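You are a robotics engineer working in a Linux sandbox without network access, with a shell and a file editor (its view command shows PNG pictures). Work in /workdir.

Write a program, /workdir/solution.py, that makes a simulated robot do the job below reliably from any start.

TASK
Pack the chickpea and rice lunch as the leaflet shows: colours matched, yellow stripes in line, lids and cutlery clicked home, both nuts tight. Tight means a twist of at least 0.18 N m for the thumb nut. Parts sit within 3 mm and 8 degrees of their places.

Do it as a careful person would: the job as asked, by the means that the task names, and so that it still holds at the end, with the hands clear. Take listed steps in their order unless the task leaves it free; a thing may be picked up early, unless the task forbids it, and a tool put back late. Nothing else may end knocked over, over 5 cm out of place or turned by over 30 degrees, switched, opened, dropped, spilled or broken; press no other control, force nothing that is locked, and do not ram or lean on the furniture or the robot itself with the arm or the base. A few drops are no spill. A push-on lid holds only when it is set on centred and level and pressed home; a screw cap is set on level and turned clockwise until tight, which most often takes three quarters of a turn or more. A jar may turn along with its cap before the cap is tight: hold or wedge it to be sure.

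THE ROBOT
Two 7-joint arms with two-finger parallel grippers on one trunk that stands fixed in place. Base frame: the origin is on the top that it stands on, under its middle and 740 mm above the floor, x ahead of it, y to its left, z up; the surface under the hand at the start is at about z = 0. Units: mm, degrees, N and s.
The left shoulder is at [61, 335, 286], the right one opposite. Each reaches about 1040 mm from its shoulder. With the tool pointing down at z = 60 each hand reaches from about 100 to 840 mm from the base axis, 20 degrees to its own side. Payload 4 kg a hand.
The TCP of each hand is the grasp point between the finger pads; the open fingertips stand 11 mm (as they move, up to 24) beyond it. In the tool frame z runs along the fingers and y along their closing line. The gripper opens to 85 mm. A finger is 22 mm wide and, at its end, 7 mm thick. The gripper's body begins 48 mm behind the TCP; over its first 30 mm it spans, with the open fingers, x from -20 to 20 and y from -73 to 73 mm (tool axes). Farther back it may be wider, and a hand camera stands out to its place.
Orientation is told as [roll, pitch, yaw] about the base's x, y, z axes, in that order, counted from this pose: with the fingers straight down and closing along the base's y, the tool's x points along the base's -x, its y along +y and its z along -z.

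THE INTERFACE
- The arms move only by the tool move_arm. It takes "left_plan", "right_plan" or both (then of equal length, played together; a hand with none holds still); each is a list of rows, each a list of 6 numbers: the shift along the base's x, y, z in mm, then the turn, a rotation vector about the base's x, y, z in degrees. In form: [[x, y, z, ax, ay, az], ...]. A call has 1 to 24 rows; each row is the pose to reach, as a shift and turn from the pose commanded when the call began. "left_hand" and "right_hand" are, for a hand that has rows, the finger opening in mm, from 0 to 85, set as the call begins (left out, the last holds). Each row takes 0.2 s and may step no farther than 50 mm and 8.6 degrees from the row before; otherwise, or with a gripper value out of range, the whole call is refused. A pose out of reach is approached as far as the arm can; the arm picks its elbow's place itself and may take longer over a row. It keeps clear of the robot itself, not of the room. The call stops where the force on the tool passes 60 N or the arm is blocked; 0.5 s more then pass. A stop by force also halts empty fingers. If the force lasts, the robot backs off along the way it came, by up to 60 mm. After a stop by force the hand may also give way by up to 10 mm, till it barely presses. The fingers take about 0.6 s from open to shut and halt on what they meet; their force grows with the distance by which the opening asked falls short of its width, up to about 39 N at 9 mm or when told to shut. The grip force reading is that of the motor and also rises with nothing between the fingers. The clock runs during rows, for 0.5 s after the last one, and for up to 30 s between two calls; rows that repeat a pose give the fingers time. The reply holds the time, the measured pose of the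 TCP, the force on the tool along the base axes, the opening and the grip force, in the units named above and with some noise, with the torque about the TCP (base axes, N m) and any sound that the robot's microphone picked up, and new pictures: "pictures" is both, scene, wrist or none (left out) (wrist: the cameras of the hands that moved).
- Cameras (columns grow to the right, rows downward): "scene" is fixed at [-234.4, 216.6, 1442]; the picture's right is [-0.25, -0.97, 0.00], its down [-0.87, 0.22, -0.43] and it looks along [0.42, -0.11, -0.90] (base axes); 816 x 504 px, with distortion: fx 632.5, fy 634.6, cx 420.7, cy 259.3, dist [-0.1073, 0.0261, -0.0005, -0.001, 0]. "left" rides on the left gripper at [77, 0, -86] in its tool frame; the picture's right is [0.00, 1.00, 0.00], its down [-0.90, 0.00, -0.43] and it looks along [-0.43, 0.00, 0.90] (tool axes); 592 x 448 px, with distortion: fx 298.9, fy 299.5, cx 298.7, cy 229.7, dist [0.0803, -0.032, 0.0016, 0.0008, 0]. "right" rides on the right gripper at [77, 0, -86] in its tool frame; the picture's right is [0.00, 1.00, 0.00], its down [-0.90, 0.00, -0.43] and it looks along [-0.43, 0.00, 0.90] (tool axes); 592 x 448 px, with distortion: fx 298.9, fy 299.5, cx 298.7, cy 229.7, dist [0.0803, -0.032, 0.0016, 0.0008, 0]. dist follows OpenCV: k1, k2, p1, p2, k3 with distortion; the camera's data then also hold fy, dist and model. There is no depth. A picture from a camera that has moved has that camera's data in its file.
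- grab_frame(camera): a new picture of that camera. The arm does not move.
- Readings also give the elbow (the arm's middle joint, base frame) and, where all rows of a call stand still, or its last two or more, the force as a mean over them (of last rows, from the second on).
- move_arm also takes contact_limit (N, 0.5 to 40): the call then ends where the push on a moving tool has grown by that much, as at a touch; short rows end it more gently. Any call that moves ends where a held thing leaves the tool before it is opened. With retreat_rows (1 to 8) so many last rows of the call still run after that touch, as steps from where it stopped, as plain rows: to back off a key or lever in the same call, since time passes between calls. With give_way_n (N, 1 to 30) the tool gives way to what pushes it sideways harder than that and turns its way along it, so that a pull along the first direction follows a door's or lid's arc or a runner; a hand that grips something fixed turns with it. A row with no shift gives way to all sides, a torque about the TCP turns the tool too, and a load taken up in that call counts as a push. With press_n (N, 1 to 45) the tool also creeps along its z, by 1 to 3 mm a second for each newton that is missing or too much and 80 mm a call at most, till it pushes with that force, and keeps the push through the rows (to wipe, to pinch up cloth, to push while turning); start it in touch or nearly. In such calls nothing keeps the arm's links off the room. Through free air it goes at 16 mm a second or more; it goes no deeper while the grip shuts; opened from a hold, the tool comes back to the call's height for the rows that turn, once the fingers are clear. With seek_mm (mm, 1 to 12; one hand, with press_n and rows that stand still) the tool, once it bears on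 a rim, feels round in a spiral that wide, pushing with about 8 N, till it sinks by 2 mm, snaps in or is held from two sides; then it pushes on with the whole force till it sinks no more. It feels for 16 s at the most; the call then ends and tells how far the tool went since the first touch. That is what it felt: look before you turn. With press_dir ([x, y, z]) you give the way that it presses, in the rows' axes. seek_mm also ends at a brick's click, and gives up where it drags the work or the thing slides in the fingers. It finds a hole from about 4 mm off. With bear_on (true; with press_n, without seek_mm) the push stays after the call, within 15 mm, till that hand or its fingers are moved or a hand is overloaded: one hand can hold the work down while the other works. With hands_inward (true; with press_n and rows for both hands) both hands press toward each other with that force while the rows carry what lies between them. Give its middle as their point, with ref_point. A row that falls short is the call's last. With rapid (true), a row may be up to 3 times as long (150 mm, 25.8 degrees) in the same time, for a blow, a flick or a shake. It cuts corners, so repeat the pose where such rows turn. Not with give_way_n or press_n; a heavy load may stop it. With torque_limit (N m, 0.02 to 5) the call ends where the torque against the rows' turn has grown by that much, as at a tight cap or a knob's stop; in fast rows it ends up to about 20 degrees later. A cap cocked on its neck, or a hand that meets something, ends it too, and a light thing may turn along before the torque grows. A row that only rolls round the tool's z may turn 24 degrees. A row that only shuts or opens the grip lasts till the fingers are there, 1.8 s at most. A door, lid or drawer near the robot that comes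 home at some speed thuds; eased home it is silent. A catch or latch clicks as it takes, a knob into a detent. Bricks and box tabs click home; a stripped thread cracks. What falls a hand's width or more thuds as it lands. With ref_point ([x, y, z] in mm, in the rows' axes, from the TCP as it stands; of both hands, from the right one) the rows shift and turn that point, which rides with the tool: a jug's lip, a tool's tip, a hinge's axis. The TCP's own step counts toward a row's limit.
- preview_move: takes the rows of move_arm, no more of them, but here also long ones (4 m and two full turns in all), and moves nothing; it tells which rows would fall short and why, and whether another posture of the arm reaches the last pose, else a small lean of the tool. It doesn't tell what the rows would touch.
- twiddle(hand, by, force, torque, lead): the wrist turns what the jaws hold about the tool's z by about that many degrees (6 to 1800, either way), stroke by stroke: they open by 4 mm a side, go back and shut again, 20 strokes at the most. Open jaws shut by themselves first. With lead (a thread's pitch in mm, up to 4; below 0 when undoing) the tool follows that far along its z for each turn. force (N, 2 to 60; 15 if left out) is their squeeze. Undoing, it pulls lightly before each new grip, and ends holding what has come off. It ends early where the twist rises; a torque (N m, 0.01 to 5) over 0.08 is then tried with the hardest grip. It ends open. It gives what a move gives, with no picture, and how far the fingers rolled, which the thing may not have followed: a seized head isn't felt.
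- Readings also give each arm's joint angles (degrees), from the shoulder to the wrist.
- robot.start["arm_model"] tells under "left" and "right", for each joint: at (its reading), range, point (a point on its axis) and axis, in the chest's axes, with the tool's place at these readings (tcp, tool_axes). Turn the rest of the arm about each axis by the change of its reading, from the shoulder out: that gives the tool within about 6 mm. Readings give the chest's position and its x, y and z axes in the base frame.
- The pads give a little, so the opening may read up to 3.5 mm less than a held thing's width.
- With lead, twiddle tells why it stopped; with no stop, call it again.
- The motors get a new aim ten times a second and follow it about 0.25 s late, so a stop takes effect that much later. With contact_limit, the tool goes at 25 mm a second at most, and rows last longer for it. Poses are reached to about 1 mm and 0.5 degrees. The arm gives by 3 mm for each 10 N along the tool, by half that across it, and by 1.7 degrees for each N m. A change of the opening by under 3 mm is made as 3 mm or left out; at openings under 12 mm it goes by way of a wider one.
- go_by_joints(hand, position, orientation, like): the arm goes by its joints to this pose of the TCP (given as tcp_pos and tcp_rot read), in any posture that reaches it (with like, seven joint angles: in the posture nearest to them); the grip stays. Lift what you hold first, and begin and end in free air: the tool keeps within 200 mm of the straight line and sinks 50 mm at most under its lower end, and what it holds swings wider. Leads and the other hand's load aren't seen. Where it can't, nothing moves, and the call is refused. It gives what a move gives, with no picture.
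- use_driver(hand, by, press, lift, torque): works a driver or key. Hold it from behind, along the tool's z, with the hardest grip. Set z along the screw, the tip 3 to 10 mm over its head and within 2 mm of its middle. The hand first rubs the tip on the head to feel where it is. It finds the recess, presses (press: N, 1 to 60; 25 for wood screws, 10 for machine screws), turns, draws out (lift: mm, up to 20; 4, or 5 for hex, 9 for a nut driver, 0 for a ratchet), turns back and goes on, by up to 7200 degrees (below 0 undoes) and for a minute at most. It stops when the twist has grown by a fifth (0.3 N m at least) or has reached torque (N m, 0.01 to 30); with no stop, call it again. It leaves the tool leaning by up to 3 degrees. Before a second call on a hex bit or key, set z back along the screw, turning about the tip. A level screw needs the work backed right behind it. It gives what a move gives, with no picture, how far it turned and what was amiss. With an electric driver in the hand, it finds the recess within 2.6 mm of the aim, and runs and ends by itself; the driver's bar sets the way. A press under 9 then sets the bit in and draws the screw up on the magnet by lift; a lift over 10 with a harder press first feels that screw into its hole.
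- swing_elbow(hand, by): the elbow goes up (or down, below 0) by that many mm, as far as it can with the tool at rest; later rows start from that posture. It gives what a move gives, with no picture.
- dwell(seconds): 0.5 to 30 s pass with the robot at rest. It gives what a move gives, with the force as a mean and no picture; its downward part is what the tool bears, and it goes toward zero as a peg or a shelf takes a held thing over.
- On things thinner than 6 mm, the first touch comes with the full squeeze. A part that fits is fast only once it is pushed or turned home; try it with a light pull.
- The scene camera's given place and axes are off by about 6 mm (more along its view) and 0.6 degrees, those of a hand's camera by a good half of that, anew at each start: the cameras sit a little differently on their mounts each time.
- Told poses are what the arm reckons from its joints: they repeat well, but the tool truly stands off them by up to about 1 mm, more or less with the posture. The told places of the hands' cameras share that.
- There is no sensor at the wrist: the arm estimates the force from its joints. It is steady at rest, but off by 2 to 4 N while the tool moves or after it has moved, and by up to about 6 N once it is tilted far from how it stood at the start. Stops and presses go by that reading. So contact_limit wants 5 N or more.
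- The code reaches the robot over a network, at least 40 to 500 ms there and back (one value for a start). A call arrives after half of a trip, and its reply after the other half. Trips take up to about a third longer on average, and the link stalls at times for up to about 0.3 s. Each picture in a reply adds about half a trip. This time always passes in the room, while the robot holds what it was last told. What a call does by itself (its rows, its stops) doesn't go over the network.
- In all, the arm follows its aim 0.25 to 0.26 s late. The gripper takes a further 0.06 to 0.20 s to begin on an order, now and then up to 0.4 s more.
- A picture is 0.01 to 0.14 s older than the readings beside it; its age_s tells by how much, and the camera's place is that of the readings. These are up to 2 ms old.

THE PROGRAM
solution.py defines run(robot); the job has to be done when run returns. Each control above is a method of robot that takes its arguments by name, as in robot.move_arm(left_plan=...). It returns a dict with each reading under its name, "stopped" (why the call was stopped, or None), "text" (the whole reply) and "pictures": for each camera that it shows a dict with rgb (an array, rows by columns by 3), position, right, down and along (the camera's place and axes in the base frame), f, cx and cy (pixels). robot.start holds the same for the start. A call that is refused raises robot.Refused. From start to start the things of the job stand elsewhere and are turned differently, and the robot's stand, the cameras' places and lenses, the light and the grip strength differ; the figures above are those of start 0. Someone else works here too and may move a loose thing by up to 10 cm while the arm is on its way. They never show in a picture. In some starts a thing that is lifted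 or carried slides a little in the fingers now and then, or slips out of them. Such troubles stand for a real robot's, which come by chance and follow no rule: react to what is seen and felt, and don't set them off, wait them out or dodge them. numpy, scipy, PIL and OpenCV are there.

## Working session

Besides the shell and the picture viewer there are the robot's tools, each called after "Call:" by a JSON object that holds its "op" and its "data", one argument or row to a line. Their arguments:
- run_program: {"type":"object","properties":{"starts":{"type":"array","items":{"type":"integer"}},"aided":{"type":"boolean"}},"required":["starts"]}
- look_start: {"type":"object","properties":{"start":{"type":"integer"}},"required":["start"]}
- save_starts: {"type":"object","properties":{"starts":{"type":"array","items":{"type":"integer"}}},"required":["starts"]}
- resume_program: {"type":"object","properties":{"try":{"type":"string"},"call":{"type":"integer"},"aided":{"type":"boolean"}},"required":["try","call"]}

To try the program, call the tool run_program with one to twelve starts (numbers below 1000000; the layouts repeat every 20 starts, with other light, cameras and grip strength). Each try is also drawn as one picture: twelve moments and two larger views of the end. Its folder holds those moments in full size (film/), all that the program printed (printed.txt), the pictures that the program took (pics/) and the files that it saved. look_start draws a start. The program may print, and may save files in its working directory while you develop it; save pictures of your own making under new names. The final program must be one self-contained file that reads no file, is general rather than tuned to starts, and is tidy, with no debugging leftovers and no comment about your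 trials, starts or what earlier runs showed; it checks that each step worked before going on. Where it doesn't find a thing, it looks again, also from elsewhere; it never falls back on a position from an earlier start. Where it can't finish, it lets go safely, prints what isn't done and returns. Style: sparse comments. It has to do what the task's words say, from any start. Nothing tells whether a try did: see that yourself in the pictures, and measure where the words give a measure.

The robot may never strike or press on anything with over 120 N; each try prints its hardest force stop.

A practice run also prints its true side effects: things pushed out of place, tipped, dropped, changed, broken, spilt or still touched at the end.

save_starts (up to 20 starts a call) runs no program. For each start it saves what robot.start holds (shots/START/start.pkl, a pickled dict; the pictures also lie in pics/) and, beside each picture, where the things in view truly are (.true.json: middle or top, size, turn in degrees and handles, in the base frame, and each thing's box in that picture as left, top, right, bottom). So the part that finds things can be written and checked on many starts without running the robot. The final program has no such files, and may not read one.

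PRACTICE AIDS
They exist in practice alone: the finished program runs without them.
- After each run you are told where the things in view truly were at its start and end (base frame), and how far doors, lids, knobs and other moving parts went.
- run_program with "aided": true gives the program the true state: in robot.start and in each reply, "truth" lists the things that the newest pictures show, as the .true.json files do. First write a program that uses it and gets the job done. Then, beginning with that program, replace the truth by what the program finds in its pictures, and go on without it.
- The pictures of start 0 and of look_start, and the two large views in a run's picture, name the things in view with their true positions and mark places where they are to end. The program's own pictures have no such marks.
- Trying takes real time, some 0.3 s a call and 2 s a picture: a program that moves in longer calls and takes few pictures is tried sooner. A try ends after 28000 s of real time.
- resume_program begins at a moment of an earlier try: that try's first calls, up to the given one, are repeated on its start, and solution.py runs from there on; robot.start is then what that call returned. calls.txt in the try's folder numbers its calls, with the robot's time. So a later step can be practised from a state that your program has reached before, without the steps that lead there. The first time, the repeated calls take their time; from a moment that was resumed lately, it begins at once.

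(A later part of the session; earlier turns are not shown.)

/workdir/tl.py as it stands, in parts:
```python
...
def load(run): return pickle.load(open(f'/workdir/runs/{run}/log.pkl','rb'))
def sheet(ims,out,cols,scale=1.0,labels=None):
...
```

```bash
cd /workdir; ls; cat build.py; wc -l src/*; cat src/head.py src/geo.py
```

```text
base.py
build.py
cs.py
ex1.py
lib.py
mont.py
mount0.pkl
mount0b.pkl
pics
runs
sfm.py
shape.py
shots
solution.py
src
start0
t1.py
tl.py
v
import sys,os
ORDER=['head','geo','parts','vis','find','arm','job']
def source(extra=()):
    return '\n\n'.join(open(f'/workdir/src/{n}.py').read() for n in list(ORDER)+list(extra) if os.path.exists(f'/workdir/src/{n}.py'))
if __name__=='__main__':
    open('/workdir/solution.py','w').write(source(sys.argv[1:]))
  202 src/geo.py
    6 src/head.py
   52 src/parts.py
  201 src/vis.py
  461 total
"""Packs the chickpea and rice lunch box in the order of its leaflet."""
from functools import lru_cache

import cv2
import numpy as np
from scipy.spatial.transform import Rotation
# ---------------------------------------------------------------- geometry

def shift(x=0.0, y=0.0, z=0.0):
    T = np.eye(4)
    T[:3, 3] = x, y, z
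    return T


def twist(move=(0, 0, 0), degrees=(0, 0, 0)):
    T = shift(*move)
    T[:3, :3] = cv2.Rodrigues(np.radians(np.asarray(degrees, float)))[0]
    return T


def turn(x=0.0, y=0.0, z=0.0):
    return twist(degrees=(x, y, z))


def inv(T):
    out = np.eye(4)
    out[:3, :3] = T[:3, :3].T
    out[:3, 3] = -T[:3, :3].T @ T[:3, 3]
    return out


def apply(T, points):
    return np.asarray(points, float) @ T[:3, :3].T + T[:3, 3]


def rotvec(T):
    return Rotation.from_matrix(T[:3, :3]).as_rotvec(degrees=True)


def wrap(degrees, period=360.0):
    return (degrees + period / 2) % period - period / 2


def yaw_of(T):
    """Heading of a frame, read from its y axis."""
    return np.degrees(np.arctan2(-T[0, 1], T[1, 1]))


def tilt_of(T):
    return np.degrees(np.arccos(np.clip(T[2, 2], -1, 1)))


def distance(A, B):
    return np.linalg.norm(A[:3, 3] - B[:3, 3])


def angle(A, B):
    return np.linalg.norm(rotvec(A @ inv(B)))


def levelled(T, z=None):
    return shift(T[0, 3], T[1, 3], T[2, 3] if z is None else z) @ turn(z=yaw_of(T))


def rounded(length, width, radius):
    corners = []
    for k, (sx, sy) in enumerate(((1, 1), (-1, 1), (-1, -1), (1, -1))):
        a = np.radians(np.linspace(90 * k, 90 * k + 90, 13))
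        corners.append(np.c_[sx * (length / 2 - radius) + radius * np.cos(a),
                             sy * (width / 2 - radius) + radius * np.sin(a)])
    return np.vstack(corners)


def oval(length, width=None):
    a = np.radians(np.arange(0, 360, 6))
    return np.c_[length / 2 * np.cos(a), (width or length) / 2 * np.sin(a)]


FACETS = np.c_[np.cos(np.radians(np.arange(0, 360, 15))), np.sin(np.radians(np.arange(0, 360, 15)))]


class Solid:
    """A convex outline drawn out along z; with a wall it is an open cup. Without a colour it shows no edges."""

    def __init__(self, outline, low, high, colour=None, at=None, wall=0.0, floor=0.0, hole=False):
        self.outline = np.asarray(outline, float)
        self.low, self.high, self.colour = low, high, colour
        self.wall, self.floor, self.hole = wall, floor, hole
        self.at = np.eye(4) if at is None else at
        self.reach = (self.outline @ FACETS.T).max(0)
        self.middle = apply(self.at, np.r_[self.outline.mean(0), (low + high) / 2])
        self.radius = np.hypot(np.linalg.norm(self.outline - self.outline.mean(0), axis=1).max(), (high - low) / 2)
        sides = np.roll(self.outline, -1, 0) - self.outline
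        length = np.linalg.norm(sides, axis=1)
        ends = np.cumsum(length)
        count = int(np.clip(ends[-1] / 3, 12, 120))
        along = (np.arange(count) + 0.5) * ends[-1] / count
        k = np.searchsorted(ends, along)
        self.tangents = sides[k] / length[k, None]
        self.points = self.outline[k] + self.tangents * (along - ends[k] + length[k])[:, None]
        self.normals = np.c_[self.tangents[:, 1], -self.tangents[:, 0]]

    def clearance(self, pose, points):
        """Distance of the points from the solid, negative inside."""
        p = apply(inv(pose @ self.at), points)
        side = (p[:, :2] @ FACETS.T - self.reach).max(1)
        rise = np.maximum(p[:, 2] - self.high, self.low - p[:, 2])
        outer = np.hypot(np.maximum(side, 0), np.maximum(rise, 0)) + np.minimum(np.maximum(side, rise), 0)
        if self.wall:
            outer = np.maximum(outer, np.minimum(-side - self.wall, p[:, 2] - self.low - self.floor))
        return outer

    def hides(self, pose, points, eye, grow=0.0):
        """Which of the points the solid hides from the eye."""
        back = inv(pose @ self.at)
        p = apply(back, points)
        d = apply(back, eye) - p
        rate = d[:, :2] @ FACETS.T
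        rate[np.abs(rate) < 1e-9] = 1e-9
        room = self.reach - p[:, :2] @ FACETS.T
        dz = np.where(np.abs(d[:, 2]) < 1e-9, 1e-9, d[:, 2])
        t0, t1 = (self.low - grow - p[:, 2]) / dz, (self.high + grow - p[:, 2]) / dz
        first = np.maximum(np.minimum(t0, t1), 0.6 / np.linalg.norm(d, axis=1))
        last = np.minimum(np.maximum(t0, t1), 1)

        def span(offset):
            t = (room + offset) / rate
            return (np.maximum(first, np.where(rate < 0, t, -1).max(1)),
                    np.minimum(last, np.where(rate > 0, t, 2).min(1)))

        a, b = span(grow)
        if not self.wall:
            return b > a
        c, e = span(-self.wall - grow)
        return (b > a) & ((c > a + 1e-6) | (e < b - 1e-6))

    def skin(self, step=8.0):
        rim = self.points[::max(1, int(step / 3))]
        levels = np.linspace(self.low, self.high, int(np.ceil((self.high - self.low) / step)) + 1)
        return apply(self.at, np.vstack([np.c_[rim, np.full(len(rim), z)] for z in levels]))

    def edges(self, eye):
        """Edge points that face the eye, with their tangents, outward directions and kinds."""
        eye = apply(inv(self.at), eye)
        sight = eye[:2] - self.points
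        lean = (sight * self.normals).sum(1) / np.hypot(np.linalg.norm(sight, axis=1), eye[2] - self.high)
        pixel = np.linalg.norm(eye) / 300
        depth = lean * (self.high - self.low) / pixel
        found = []

        def add(keep, z, kind, inset=0.0, sign=1):
            zero = np.zeros(keep.sum())
            found.append((np.c_[(self.points - inset * self.normals)[keep], zero + z],
                          np.c_[self.tangents[keep], zero], sign * np.c_[self.normals[keep], zero], zero + kind))

        if self.hole:
            add(np.ones(len(lean), bool), self.high, CREASE, sign=-1)
        else:
            add(lean <= 0, self.high, OUTLINE)
            add(depth > 3, self.high, CREASE)
            add(lean > 0, self.low, FOOT)
            if self.wall > 2 * pixel:
                add(lean < -0.05, self.high, CREASE, self.wall, -1)
            if self.wall:
                add(lean > 0, self.high, LIP, self.wall, -1)
            ray = self.outline - eye[:2]
            aim = ray.mean(0)
            if self.high - self.low > 8 and np.linalg.norm(aim) > 1 and (eye[:2] @ FACETS.T > self.reach + 2).any():
                bearing = np.arctan2(aim[0] * ray[:, 1] - aim[1] * ray[:, 0], ray @ aim)
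                z = np.arange(self.low + 2.5, self.high - 2, 3.0)
                for k, sign in ((bearing.argmax(), 1), (bearing.argmin(), -1)):
                    out = sign * np.array([-ray[k, 1], ray[k, 0], 0]) / np.linalg.norm(ray[k])
                    found.append((np.c_[np.tile(self.outline[k], (len(z), 1)), z], np.tile([0, 0, 1.0], (len(z), 1)),
                                  np.tile(out, (len(z), 1)), np.full(len(z), OUTLINE)))
        points, tangents, outward, kinds = (np.concatenate(f) for f in zip(*found))
        R = self.at[:3, :3]
        return apply(self.at, points), tangents @ R.T, outward @ R.T, kinds.astype(int)


OUTLINE, FOOT, CREASE, LIP = range(4)


def block(x0, x1, y0, y1, z0, z1, colour=None, radius=0.3):
    return Solid(rounded(x1 - x0, y1 - y0, radius), z0, z1, colour, shift((x0 + x1) / 2, (y0 + y1) / 2))


def fingertip(gap):
    """How far the fingertips stand beyond the TCP."""
    return np.sqrt(57.5 ** 2 - (gap / 2 - 5.7) ** 2) - 33


@lru_cache(None)
def gripper(gap):
    """The hand's solids in the tool frame; the pads come first."""
    tip, half = fingertip(gap), gap / 2

    def side(profile, width):
        upright = np.array([[0, 0, 1, 0], [1, 0, 0, 0], [0, 1, 0, 0], [0, 0, 0, 1.0]])
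        return [Solid(profile, -width / 2, width / 2, at=flip @ upright) for flip in (np.eye(4), turn(z=180))]

    return (side([(half, tip - 38), (half + 8, tip - 38), (half + 7, tip), (half, tip)], 22)
            + side([(half + 5, tip - 50), (half + 14, tip - 50), (half + 12, tip - 22), (half + 7, tip - 10),
                    (half + 5, tip - 10)], 16)
            + side([(half + 2, tip - 52), (half + 28, tip - 58), (half + 31, tip - 50), (half + 13, tip - 32),
                    (half + 2, tip - 38)], 28)
            + side([(8, -84), (68, -92), (half + 31, tip - 52), (half + 2, tip - 42)], 40)
            + [block(-22, 22, -40, 40, -90, -62), Solid(oval(78), -150, -76), Solid(oval(94), -330, -145),
               block(35, 106, -26, 26, -128, -66)])
```

```bash
cd /workdir; cat src/parts.py src/vis.py; cat lib.py; cat base.py; cat tl.py
```

```text
# ---------------------------------------------------------------- the parts (origin: middle of the underside)

MAT = 6.0
ROD = 106.0
DEEP, SHALLOW, FLOOR, EAR = 58.0, 44.0, 3.0, 8.0
FRAMES = {'white': -43.0, 'red': 43.0}
RINGS = {'orange': (46.0, 26.0), 'blue': (-46.0, 26.0), 'yellow': (46.0, -26.0), 'green': (-46.0, -26.0)}
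CLIPS = {'black': 36.0, 'white': -36.0}


def shapes(kind, colour):
    body = rounded(186, 116, 7)
    ends = [shift(-ROD), shift(ROD)]
    stripe = Solid(rounded(24, 30, 0.3), 0, 0.2, 'yellow', shift(0, -58.2, 22) @ turn(x=90))
    ears = [Solid(oval(22), 0, EAR, 'teal', at) for at in ends] + [Solid(oval(8), 0, EAR, 'teal', at, hole=True) for at in ends]
    if kind == 'deep':
        return ([Solid(body, 0, DEEP, 'teal', wall=3, floor=FLOOR)]
                + [Solid(rounded(61, 107, 1), FLOOR, FLOOR + 4, c, shift(x), wall=3.5) for c, x in FRAMES.items()]
                + [Solid(rounded(24, 24, 6), 0, EAR, 'teal', at) for at in ends]
                + [Solid(oval(6), EAR, 112, None, at) for at in ends]
                + [Solid(oval(6), 112, 128, 'white', at) for at in ends])
    if kind == 'shallow':
        return ([Solid(body, 0, SHALLOW, 'teal', wall=3, floor=FLOOR)] + ears
                + [Solid(oval(46), FLOOR, FLOOR + 4, c, shift(*at), wall=3) for c, at in RINGS.items()])
    if kind == 'cover':
        return ([Solid(body, 0, 4, 'teal')] + ears
                + [block(-45, 45, -7, 7, 28, 36, 'teal', 2), block(-43, -33, -6, 6, 4, 28), block(33, 43, -6, 6, 4, 28)]
                + [block(-12, 12, -58, -49, 4, 4.3, 'yellow')]
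                + [block(x - 5, x + 5, y + dy - 1.5, y + dy + 1.5, 4, 12, c)
                   for c, y in CLIPS.items() for x in (-56, 8) for dy in (-9, 9)])
    if kind == 'tub':
        return [Solid(rounded(52, 98, 4), 0, 46, colour, wall=2, floor=38)]
    if kind == 'lid':
        return [Solid(rounded(57, 103, 1), 0, 12, colour)]
    if kind == 'pot':
        return [Solid(oval(38), 0, 30, colour, wall=1.5, floor=25)]
    if kind == 'cap':
        return [Solid(oval(44), 0, 12, colour)]
    if kind == 'nut':
        return [Solid(oval(25), 0, 12, colour), Solid(oval(6), 0, 12, colour, hole=True)]
    if kind == 'spoon':
        return [block(-65, 26, -7, 7, 0, 11, colour, 2), Solid(oval(40, 29), 6, 10, colour, shift(45))]
    return [block(-65, 22, -7, 7, 0, 11, colour, 2),
            Solid([(20, -6), (34, -12), (65, -12), (65, 12), (34, 12), (20, 6)], 3, 7, colour)]


class Part:
    def __init__(self, kind, colour):
        self.kind, self.colour = kind, colour
        self.name = kind if colour == 'teal' or kind in ('nut', 'fork', 'spoon') else f'{colour} {kind}'
        self.solids = shapes(kind, colour)
        self.pose = None
# ---------------------------------------------------------------- pictures

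CAMERA = shift(76.8, 0, -86.3) @ np.array([[0, -0.9026, -0.4305, 0], [1, 0, 0, 0], [0, -0.4305, 0.9026, 0], [0, 0, 0, 1]])
HUES = {'red': (-38, 22, 0.30), 'orange': (28, 69, 0.33), 'yellow': (71, 112, 0.36), 'green': (122, 172, 0.33),
        'teal': (176, 218, 0.30), 'blue': (222, 268, 0.40)}


def ramp(value, start, end):
    return np.clip((value - start) / (end - start), 0, 1)


def tones(rgb):
    """Red over green, green over blue and brightness, as logarithms."""
    log = np.log(np.asarray(rgb, np.float32) + 6)
    return np.stack([log[..., 0] - log[..., 1], log[..., 1] - log[..., 2], log.mean(-1)], -1)


def likeness(tone, colour):
    """How much tones, taken relative to the mat's, look like the colour."""
    a, b, light = tone[..., 0], tone[..., 1], tone[..., 2]
    if colour in HUES:
        start, end, strength = HUES[colour]
        off = np.abs(wrap(np.degrees(np.arctan2(b, a)) - (start + end) / 2))
        return ramp(off - (end - start) / 2, 5, -5) * ramp(np.hypot(a, b), strength - 0.1, strength + 0.1)
    grey = ramp(np.hypot(a + 0.1, b + 0.16), 0.34, 0.2)
    if colour == 'white':
        return grey * ramp(light - 1.2 * np.clip(b, -0.2, 0), 0.2, 0.5)
    return grey * ramp(light + 1.5 * np.clip(b, -0.2, 0), -0.4, -0.7)


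class View:
    """A picture of a hand's camera. The mount is the hand's own array, so calibration reaches earlier views."""

    def __init__(self, picture, tcp, gap, mount, mat):
        self.rgb = np.asarray(picture['rgb'], np.float32)
        self.focal = np.array([picture['f'], picture.get('fy', picture['f'])])
        self.centre = np.array([picture['cx'], picture['cy']])
        self.dist = np.asarray(picture.get('dist', np.zeros(5)), float)
        axes = np.stack([picture['right'], picture['down'], picture['along']], 1)
        self.tool = shift(*tcp)
        self.tool[:3, :3] = Rotation.from_matrix(axes @ CAMERA[:3, :3].T).as_matrix()
        self.gap, self.mount = int(round(gap)), mount
        self.mat = self.mat_tone(mat)

    def mat_tone(self, usual):
        tone = tones(cv2.resize(self.rgb[:int(0.58 * len(self.rgb))], None, fx=0.2, fy=0.2,
                                interpolation=cv2.INTER_AREA)).reshape(-1, 3)
        found = np.array(usual, float)
        for width in (0.07, 0.05, 0.04):
            near = np.hypot(*(tone[:, :2] - found[:2]).T) < width
            if near.mean() < 0.08:
                return np.array(usual, float)
            found = np.r_[np.median(tone[near, :2], 0), np.percentile(tone[near, 2], 60)]
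        return found

    @property
    def pose(self):
        return self.tool @ CAMERA @ twist(self.mount[:3], self.mount[3:])

    def pixels(self, q):
        """Pixels of points given in the camera's frame."""
        depth = np.maximum(q[..., 2], 1.0)
        x, y = np.clip(q[..., 0] / depth, -1.5, 1.5), np.clip(q[..., 1] / depth, -1.5, 1.5)
        k1, k2, p1, p2, k3 = self.dist
        r = x * x + y * y
        gain = 1 + r * (k1 + r * (k2 + r * k3))
        return np.stack([x * gain + 2 * p1 * x * y + p2 * (r + 2 * x * x),
                         y * gain + 2 * p2 * x * y + p1 * (r + 2 * y * y)], -1) * self.focal + self.centre

    def project(self, points):
        return self.pixels(apply(inv(self.pose), points))

    def within(self, uv, border=3):
        size = np.array(self.rgb.shape[1::-1])
        return ((uv > border) & (uv < size - 1 - border)).all(-1)

    def sample(self, uv, image=None):
        uv = np.asarray(uv, np.float32)
        flat = uv.reshape(-1, uv.shape[-2], 2)
        image = self.rgb if image is None else image
        out = cv2.remap(image, flat[..., 0], flat[..., 1], cv2.INTER_LINEAR, borderMode=cv2.BORDER_REPLICATE)
        return out.reshape(uv.shape[:-1] + image.shape[2:])

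    def hidden(self, points, obstacles, grow=1.0):
        """Which points the hand or the obstacles, pairs of a solid and its pose, hide."""
        eye = self.pose[:3, 3]
        rays = points - eye
        length = np.linalg.norm(rays, axis=1)
        out = np.zeros(len(points), bool)
        for solid, pose, margin in ([(s, self.tool, grow) for s in gripper(self.gap)[:9]]
                                    + [(s, p, 0.3) for s, p in obstacles if not s.hole]):
            to = apply(pose, solid.middle) - eye
            along = np.clip(rays @ to / length, 0, length)
            near = ~out & (to @ to - 2 * along * (rays @ to) / length + along ** 2 < (solid.radius + margin + 1) ** 2)
            if near.any():
                out[near] = solid.hides(pose, points[near], eye, margin)
        return out


class Sighting:
    """The edges of a part that one view should show, and the edges that its picture does show near them."""

    def __init__(self, view, part, pose, obstacles=(), grow=1.0):
        self.view = view
        eye = apply(inv(pose), view.pose[:3, 3])
        found = []
        for solid in part.solids:
            if solid.colour:
                points, tangents, outward, kinds = solid.edges(eye)
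                world = apply(pose, points)
                keep = view.within(view.project(world))
                if keep.any():
                    others = [(s, pose) for s in part.solids if s is not solid and not (solid.hole and s.colour)]
                    keep[keep] = ~view.hidden(world[keep], others + list(obstacles), grow)
                found.append([f[keep] for f in (points, tangents, outward, kinds, np.full(len(keep), solid.colour, 'U6'))])
        self.points, self.tangents, self.outward, self.kinds, self.colours = (np.concatenate(f) for f in zip(*found))
        self.expected = len(self.points)

    def search(self, placed, reach):
        """Lists the likely edges across each model edge; placed takes the part into the camera's frame."""
        view = self.view
        self.start = view.pixels(apply(placed, self.points))
        along = view.pixels(apply(placed, self.points + 0.1 * self.tangents)) - self.start
        along /= np.linalg.norm(along, axis=1, keepdims=True) + 1e-12
        out = view.pixels(apply(placed, self.points + 0.1 * self.outward)) - self.start
        self.normals = np.c_[along[:, 1], -along[:, 0]]
        self.normals *= np.where((self.normals * out).sum(1) < 0, -1, 1)[:, None]
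        steps = np.arange(-reach - 2, reach + 2.1, 0.5)
        line = self.start[:, None] + steps[None, :, None] * self.normals[:, None]
        colour = sum(view.sample(line + k * along[:, None]) for k in (-1.2, 0, 1.2)) / 3
        tone = tones(colour) - view.mat
        like = np.zeros(tone.shape[:2])
        for name in set(self.colours):
            like[self.colours == name] = likeness(tone[self.colours == name], name)
        linear = (colour / 255) ** GAMMA
        slope = (linear[:, 5:-3] - linear[:, 3:-5]) + 0.5 * (linear[:, 6:-2] - linear[:, 2:-6])
        scale = np.maximum(linear[:, 6:-2], linear[:, 2:-6]).mean(-1) + 0.02
        rate = np.linalg.norm(slope, axis=-1)
        inside = np.maximum(like[:, :-8], like[:, 2:-6])
        outside = like[:, 8:]
        darker = ramp(-slope.sum(-1) / (rate + 1e-9), 0, 1)
        kinds = self.kinds[:, None]
        match = np.where(kinds == CREASE, inside * darker,
                         inside * np.where(kinds == LIP, np.maximum(darker, 1 - outside), 1 - 0.6 * outside))
        contrast = rate / scale
        merit = contrast ** 2 / (contrast ** 2 + 0.2 ** 2) * (0.08 + 0.92 * match)
        peak = (rate[:, 1:-1] >= rate[:, :-2]) & (rate[:, 1:-1] > rate[:, 2:])
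        merit = merit[:, 1:-1] * peak * (0.4 + 0.6 * rate[:, 1:-1] / (rate.max(1, keepdims=True) + 1e-9))
        best = np.argsort(-merit, 1)[:, :4]
        a, b, c = (np.take_along_axis(rate, best + k, 1) for k in range(3))
        self.offsets = steps[5:-5][best] + 0.5 * np.clip(0.5 * (a - c) / np.minimum(a - 2 * b + c, -1e-9), -0.5, 0.5)
        self.merits = np.take_along_axis(merit, best, 1)

    def travel(self, placed):
        return ((self.view.pixels(apply(placed, self.points)) - self.start) * self.normals).sum(1)

    def pull(self, travel, blur):
        """For each edge point, how far the picture's edge lies from it and how much that counts."""
        miss = self.offsets - travel[:, None]
        weight = self.merits * np.exp(-0.5 * (miss / blur) ** 2)
        total = weight.sum(1)
        return (weight * miss).sum(1) / (total + 1e-9), total / (total + 0.25) * np.where(self.kinds == FOOT, 0.5, 1)

    def support(self, placed):
        miss = self.offsets - self.travel(placed)[:, None]
        return (np.minimum(self.merits / 0.5, 1) * np.exp(-0.5 * miss ** 2)).max(1)


GAMMA = 1.5


def align(look, place, spread, stages):
    """Fits parameters, whose prior is 0 +- spread, so that model edges meet the pictures' edges.

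    look(x) gives the sightings, place(x) for each of them the part's pose in the camera's frame.
    Returns the parameters, the mean support of the edge points and their number."""
    x, spread = np.zeros(len(spread)), np.asarray(spread, float)
    for blur in stages:
        sightings = look(x)
        used = [k for k, s in enumerate(sightings) if s.expected]
        if not used:
            return x, 0.0, 0
        placed = place(x)
        for k in used:
            sightings[k].search(placed[k], np.ceil(2.2 * blur + 1))

        def travels(at):
            poses = place(at)
            return [sightings[k].travel(poses[k]) for k in used]

        origin, base = x.copy(), travels(x)
        slopes = np.stack([np.concatenate(travels(x + 0.01 * e)) - np.concatenate(base) for e in np.eye(len(x))], 1) / 0.01
        cuts = np.cumsum([len(b) for b in base])[:-1]
        for _ in range(8):
            now = np.split(np.concatenate(base) + slopes @ (x - origin), cuts)
            miss, weight = (np.concatenate(v) for v in zip(*(sightings[k].pull(t, blur) for k, t in zip(used, now))))
            weight = weight / max(blur, 1.2) ** 2
            x = x + np.linalg.solve(slopes.T * weight @ slopes + np.diag(spread ** -2), slopes.T @ (weight * miss) - x / spread ** 2)
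    placed = place(x)
    support = np.concatenate([sightings[k].support(placed[k]) for k in used])
    return x, support.mean(), len(support)
import build,os
for _n in build.ORDER:
    _f=f'/workdir/src/{_n}.py'
    if os.path.exists(_f): exec(compile(open(_f).read(),_f,'exec'))
from tl import load,sheet
import pickle,time
np.set_printoptions(precision=2,suppress=True,linewidth=170)
def oldviews(L):
    M={'left':np.zeros(6),'right':np.zeros(6)}; out=[]
    for t,c,r in L:
        if t=='truth': continue
        p=r['pictures'][c]; A=np.stack([p['right'],p['down'],p['along']],1)@CAMERA[:3,:3].T
        v=View(p,p['position']-A@CAMERA[:3,3],85,M[c],(.18,.32,4.8)); v.tag=t; v.side=c; out.append(v)
    return out,M
def draw(view,items,S=3,box=None,pad=25,hand=False):
    im=cv2.resize(view.rgb.astype(np.uint8),None,fx=S,fy=S,interpolation=cv2.INTER_CUBIC); U=[]
    for part,pose,obs in items:
        s=Sighting(view,part,pose,obs)
        if not s.expected: continue
        pl=inv(view.pose)@pose; s.search(pl,3); sup=s.support(pl); U.append(s.start)
        for u,k in zip(s.start,sup): cv2.circle(im,tuple(np.round(((u+.5)*S-.5)*8).astype(int)),10,(255*(1-k),255*k,255*(1-k)),-1,cv2.LINE_AA,3)
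    if hand:
        for s in gripper(view.gap)[:9]:
            u=view.project(apply(view.tool,s.skin(3))); cv2.polylines(im,[cv2.convexHull(np.round((u+.5)*S).astype(np.int32))],True,(0,255,255),1)
    if box is None and U and not hand:
        U=np.vstack(U); lo=np.maximum(U.min(0)-pad,0); hi=U.max(0)+pad; box=[*lo,*hi]
    if box is not None:
        b=(np.array(box)*S).astype(int); im=im[b[1]:b[3],b[0]:b[2]]
    return im
def fitsize(im,w,h):
    s=min(w/im.shape[1],h/im.shape[0]); return cv2.resize(im,None,fx=s,fy=s,interpolation=cv2.INTER_AREA if s<1 else cv2.INTER_CUBIC)
import numpy as np, cv2, pickle, json
from scipy.spatial.transform import Rotation as Rot
R0=np.diag([-1.,1,-1])
def rpy2R(r): return Rot.from_euler('xyz',r,degrees=True).as_matrix()@R0
def R2rpy(R): return Rot.from_matrix(R@R0.T).as_euler('xyz',degrees=True)
def Rz(a): return Rot.from_euler('z',a,degrees=True).as_matrix()
def Ry(a): return Rot.from_euler('y',a,degrees=True).as_matrix()
def tool(yaw,pitch=0): return Rz(yaw)@Ry(pitch)@R0
SH={'left':np.array([61,335,286.]),'right':np.array([61,-335,286.])}
def wrap(a): return (a+180)%360-180
class Bot:
    def __init__(s,robot):
        s.r=robot; s.last=robot.start; s.n=0; s.log=[]
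        s.cmd={h:s.pose(h) for h in SH}
    def pose(s,h):
        return np.array(s.last[h+'_tcp_pos']),rpy2R(s.last[h+'_tcp_rot'])
    def yawpitch(s,R):
        y=R[:,1]; yaw=np.degrees(np.arctan2(-y[0],y[1]))
        return yaw,Rz(-yaw)@R
    def move(s,h,p,R=None,grip=None,step=45,rstep=8,pic=None,verbose=True,tag=None,**kw):
        p0,Ra=s.cmd[h]; p=np.array(p,float)
        if R is None: R=Ra
        y0,T0=s.yawpitch(Ra); y1,T1=s.yawpitch(R)
        az=lambda q:np.degrees(np.arctan2(q[1]-SH[h][1],q[0]-SH[h][0]))
        j7=s.last[h+'_joint angles'][6]; sg=1 if h=='left' else -1
        dy=wrap(y1-y0)
        opts=[dy+k*360 for k in (-1,0,1)]
        cost=lambda d: max(0,abs(j7-sg*(d-(az(p)-az(p0))))-185)*100+abs(d)
        dy=min(opts,key=cost)
        tv=Rot.from_matrix(T1@T0.T).as_rotvec()
        n=int(max(1,np.ceil(np.linalg.norm(p-p0)/step),np.ceil((abs(dy)+np.degrees(np.linalg.norm(tv)))/rstep)))
        P=[(p0+(p-p0)*t,Rz(y0+dy*t)@Rot.from_rotvec(tv*t).as_matrix()@T0) for t in np.arange(1,n+1)/n]
        for i in range(0,n,20):
            q0,Q0=s.cmd[h]
            rows=[[float(v) for v in np.r_[q-q0,Rot.from_matrix(Q@Q0.T).as_rotvec(degrees=True)]] for q,Q in P[i:i+20]]
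            a={h+'_plan':rows}
            if grip is not None: a[h+'_hand']=grip
            s.last=s.r.move_arm(**a,**kw)
            s.cmd[h]=P[i:i+20][-1]
            if s.last['stopped'] or np.linalg.norm(s.pose(h)[0]-s.cmd[h][0])>5:
                print('STOP',s.last['stopped'],s.last['text'][:300])
                s.cmd[h]=s.pose(h); break
        if verbose: print(h,np.round(p,1),'->',np.round(s.pose(h)[0]-p,1),np.round(Rot.from_matrix(s.pose(h)[1]@R.T).as_rotvec(degrees=True),1),s.last[h+'_force'],s.last[h+'_finger_gap'],s.last[h+'_joint angles'],s.last['stopped'])
        if pic: s.shot(h,tag)
        return s.last
    def shot(s,c,tag=None):
        r=s.r.grab_frame(camera=c)
        s.log.append((tag,c,r))
        return r
    def save(s):
        pickle.dump(s.log,open('log.pkl','wb'))
import pickle,numpy as np,cv2
def load(run): return pickle.load(open(f'/workdir/runs/{run}/log.pkl','rb'))
def sheet(ims,out,cols,scale=1.0,labels=None):
    ims=[cv2.resize(i,None,fx=scale,fy=scale,interpolation=cv2.INTER_CUBIC if scale>1 else cv2.INTER_AREA) for i in ims]
    h=max(i.shape[0] for i in ims);w=max(i.shape[1] for i in ims)
    rows=(len(ims)+cols-1)//cols
    M=np.zeros((rows*h,cols*w,3),np.uint8)
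    for k,i in enumerate(ims):
        i=np.ascontiguousarray(i[...,::-1])
        if labels: cv2.putText(i,str(labels[k]),(3,14),0,.5,(255,255,255),1)
        M[k//cols*h:k//cols*h+i.shape[0],k%cols*w:k%cols*w+i.shape[1]]=i
    cv2.imwrite('/workdir/v/'+out+'.png',M)
def pose(x,y,z,yaw):
    a=np.radians(yaw); T=np.eye(4); T[:2,:2]=[[np.cos(a),-np.sin(a)],[np.sin(a),np.cos(a)]]; T[:3,3]=x,y,z; return T
```

View /workdir/start0/pics/000_scene.png

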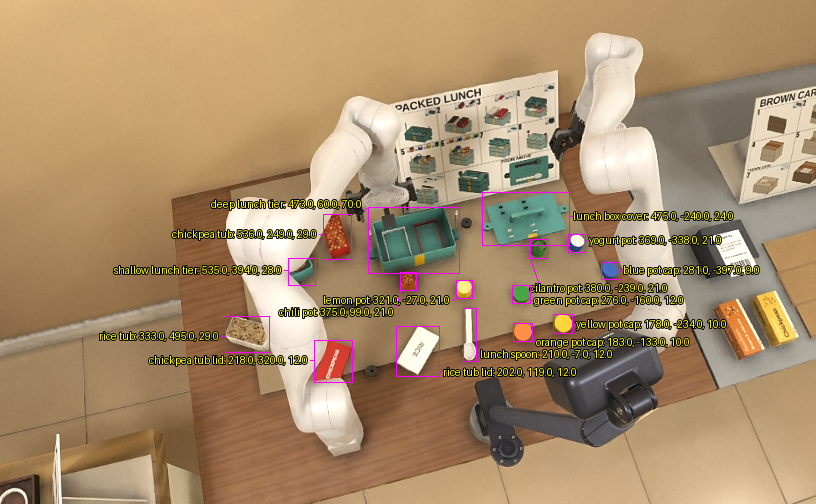

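```bash
cd /workdir; python3 -c "
from tl import *
L=load('003_start0')
print([(t,c) for t,c,r in L])
for x in L[-1][2] if isinstance(L[-1][2],list) else []: print(x)
ims=[r['pictures'][c]['rgb'] for t,c,r in L if t!='truth']
sheet(ims[:12],'a',4,0.8)
"; cat ex1.py | head -80; ls runs; cat shots/0/pics/*scene.true.json | head -60
```

```text
[(None, 'left'), ('deep', 'left'), ('deep', 'left'), ('deep', 'left'), ('deep', 'left'), ('deep', 'left'), ('deep', 'left'), ('deep', 'left'), ('deep', 'left'), ('deep', 'left'), ('shallow', 'left'), ('shallow', 'left'), ('shallow', 'left'), ('shallow', 'left'), ('shallow', 'left'), ('shallow', 'left'), ('shallow', 'left'), ('shallow', 'left'), ('tub', 'left'), ('tub', 'left'), ('rice', 'left'), ('rice', 'left'), ('rice', 'left'), ('fork', 'left'), ('fork', 'left'), ('fork', 'left'), ('fork', 'left'), ('lid', 'left'), ('lid', 'left'), ('lid', 'left'), ('cover', 'right'), ('cover', 'right'), ('cover', 'right'), ('cover', 'right'), ('cover', 'right'), ('cover', 'right'), ('pot', 'right'), ('pot', 'right'), ('pot', 'right'), ('pot', 'right'), ('cap', 'right'), ('cap', 'right'), ('cap', 'right'), ('spoon', 'right'), ('spoon', 'right'), ('spoon', 'right'), ('spoon', 'right'), ('gap', 'right'), ('gap', 'right'), ('gap', 'right'), ('gap', 'right'), ('gap', 'right'), ('gap', 'right'), ('gap', 'right')]
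def run(robot):
    b=Bot(robot); out=[]
    for h,P in (('left',[(400,200),(300,550),(520,100)]),('right',[(400,-200),(250,0),(500,100)])):
        for x,y in P:
            for yaw in (45,135,225,315):
                b.move(h,[x,y,300],tool(yaw),verbose=False)
                d=robot.move_arm(**{h+'_plan':[[0]*6]*2},pictures='wrist')
                p=d['pictures'][h]; R=rpy2R(d[h+'_tcp_rot']); A=np.stack([p['right'],p['down'],p['along']],1)
                N=np.array([[0,1,0],[-.9026,0,-.4305],[-.4305,0,.9026]]).T
                out.append(f"{h} {x} {y} {yaw} {np.round(R.T@(p['position']-d[h+'_tcp_pos']),1)} {np.round(Rot.from_matrix(N.T@R.T@A).as_rotvec(degrees=True),2)}")
        b.move(h,[350,500 if h=='left' else -300,300],verbose=False)
    print('\n'.join(out))
002_start0
003_start0
004_start10
004_start11
004_start13
004_start15
004_start16
004_start3
004_start4
004_start6
005_start8
{"time_s": 0.0, "things": [{"name": "deep lunch tier", "centre": [473.0, 60.0, 70.0], "size": [236.0, 116.0, 128.0], "yaw": -90.0, "tilt": 0, "foot_top_z": [6.0, 134.0], "box": [368, 207, 459, 273]}, {"name": "rice tub", "centre": [333.0, 495.0, 29.0], "size": [52.0, 98.0, 46.0], "yaw": -30.0, "tilt": 0, "foot_top_z": [6.0, 52.0], "box": [225, 316, 269, 352]}, {"name": "chickpea tub", "centre": [536.0, 249.0, 29.0], "size": [52.0, 98.0, 46.0], "yaw": 96.0, "tilt": 0, "foot_top_z": [6.0, 52.0], "box": [323, 214, 351, 259]}, {"name": "shallow lunch tier", "centre": [535.0, 394.0, 28.0], "size": [234.0, 116.0, 44.0], "yaw": -166.0, "tilt": 0, "foot_top_z": [6.0, 50.0], "box": [288, 258, 315, 285]}, {"name": "cilantro pot", "centre": [380.0, -239.0, 21.0], "size": [38.0, 38.0, 30.0], "yaw": 98.0, "tilt": 0, "foot_top_z": [6.0, 36.0], "box": [530, 239, 547, 258]}, {"name": "lemon pot",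 "centre": [321.0, -27.0, 21.0], "size": [38.0, 38.0, 30.0], "yaw": 116.0, "tilt": 0, "foot_top_z": [6.0, 36.0], "box": [456, 280, 472, 298]}, {"name": "yogurt pot", "centre": [369.0, -338.0, 21.0], "size": [38.0, 38.0, 30.0], "yaw": -103.0, "tilt": 0, "foot_top_z": [6.0, 36.0], "box": [568, 234, 585, 252]}, {"name": "chili pot", "centre": [375.0, 99.0, 21.0], "size": [38.0, 38.0, 30.0], "yaw": 12.0, "tilt": 0, "foot_top_z": [6.0, 36.0], "box": [400, 272, 416, 290]}, {"name": "lunch box cover", "centre": [475.0, -240.0, 24.0], "size": [234.0, 116.0, 36.0], "yaw": -90.0, "tilt": 0, "foot_top_z": [6.0, 42.0], "box": [482, 192, 569, 245]}, {"name": "rice tub lid", "centre": [202.0, 119.0, 12.0], "size": [57.0, 103.0, 12.0], "yaw": 46.0, "tilt": 0, "foot_top_z": [6.0, 18.0], "box": [396, 326, 439, 376]}, {"name": "chickpea tub lid", "centre": [218.0, 320.0, 12.0], "size": [57.0, 103.0, 12.0], "yaw": -121.0, "tilt": 0, "foot_top_z": [6.0, 18.0], "box": [314, 340, 352, 382]}, {"name": "green pot cap", "centre": [276.0, -160.0, 12.0], "size": [44.0, 44.0, 12.0], "yaw": 37.0, "tilt": 0, "foot_top_z": [6.0, 18.0], "box": [512, 285, 530, 303]}, {"name": "yellow pot cap", "centre": [178.0, -234.0, 10.0], "size": [44.0, 44.0, 12.0], "yaw": 119.0, "tilt": 11, "foot_top_z": [-2.0, 21.0], "box": [553, 314, 572, 333]}, {"name": "blue pot cap", "centre": [281.0, -397.0, 9.0], "size": [44.0, 44.0, 12.0], "yaw": 151.0, "tilt": 9, "foot_top_z": [-1.0, 19.0], "box": [601, 262, 619, 279]}, {"name": "orange pot cap", "centre": [183.0, -133.0, 10.0], "size": [44.0, 44.0, 12.0], "yaw": -23.0, "tilt": 13, "foot_top_z": [-2.0, 22.0], "box": [513, 323, 532, 341]}, {"name": "lunch spoon", "centre": [210.0, -7.0, 12.0], "size": [130.0, 29.0, 11.0], "yaw": 165.0, "tilt": 0, "foot_top_z": [6.0, 17.0],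 "box": [463, 308, 476, 361]}]}
```

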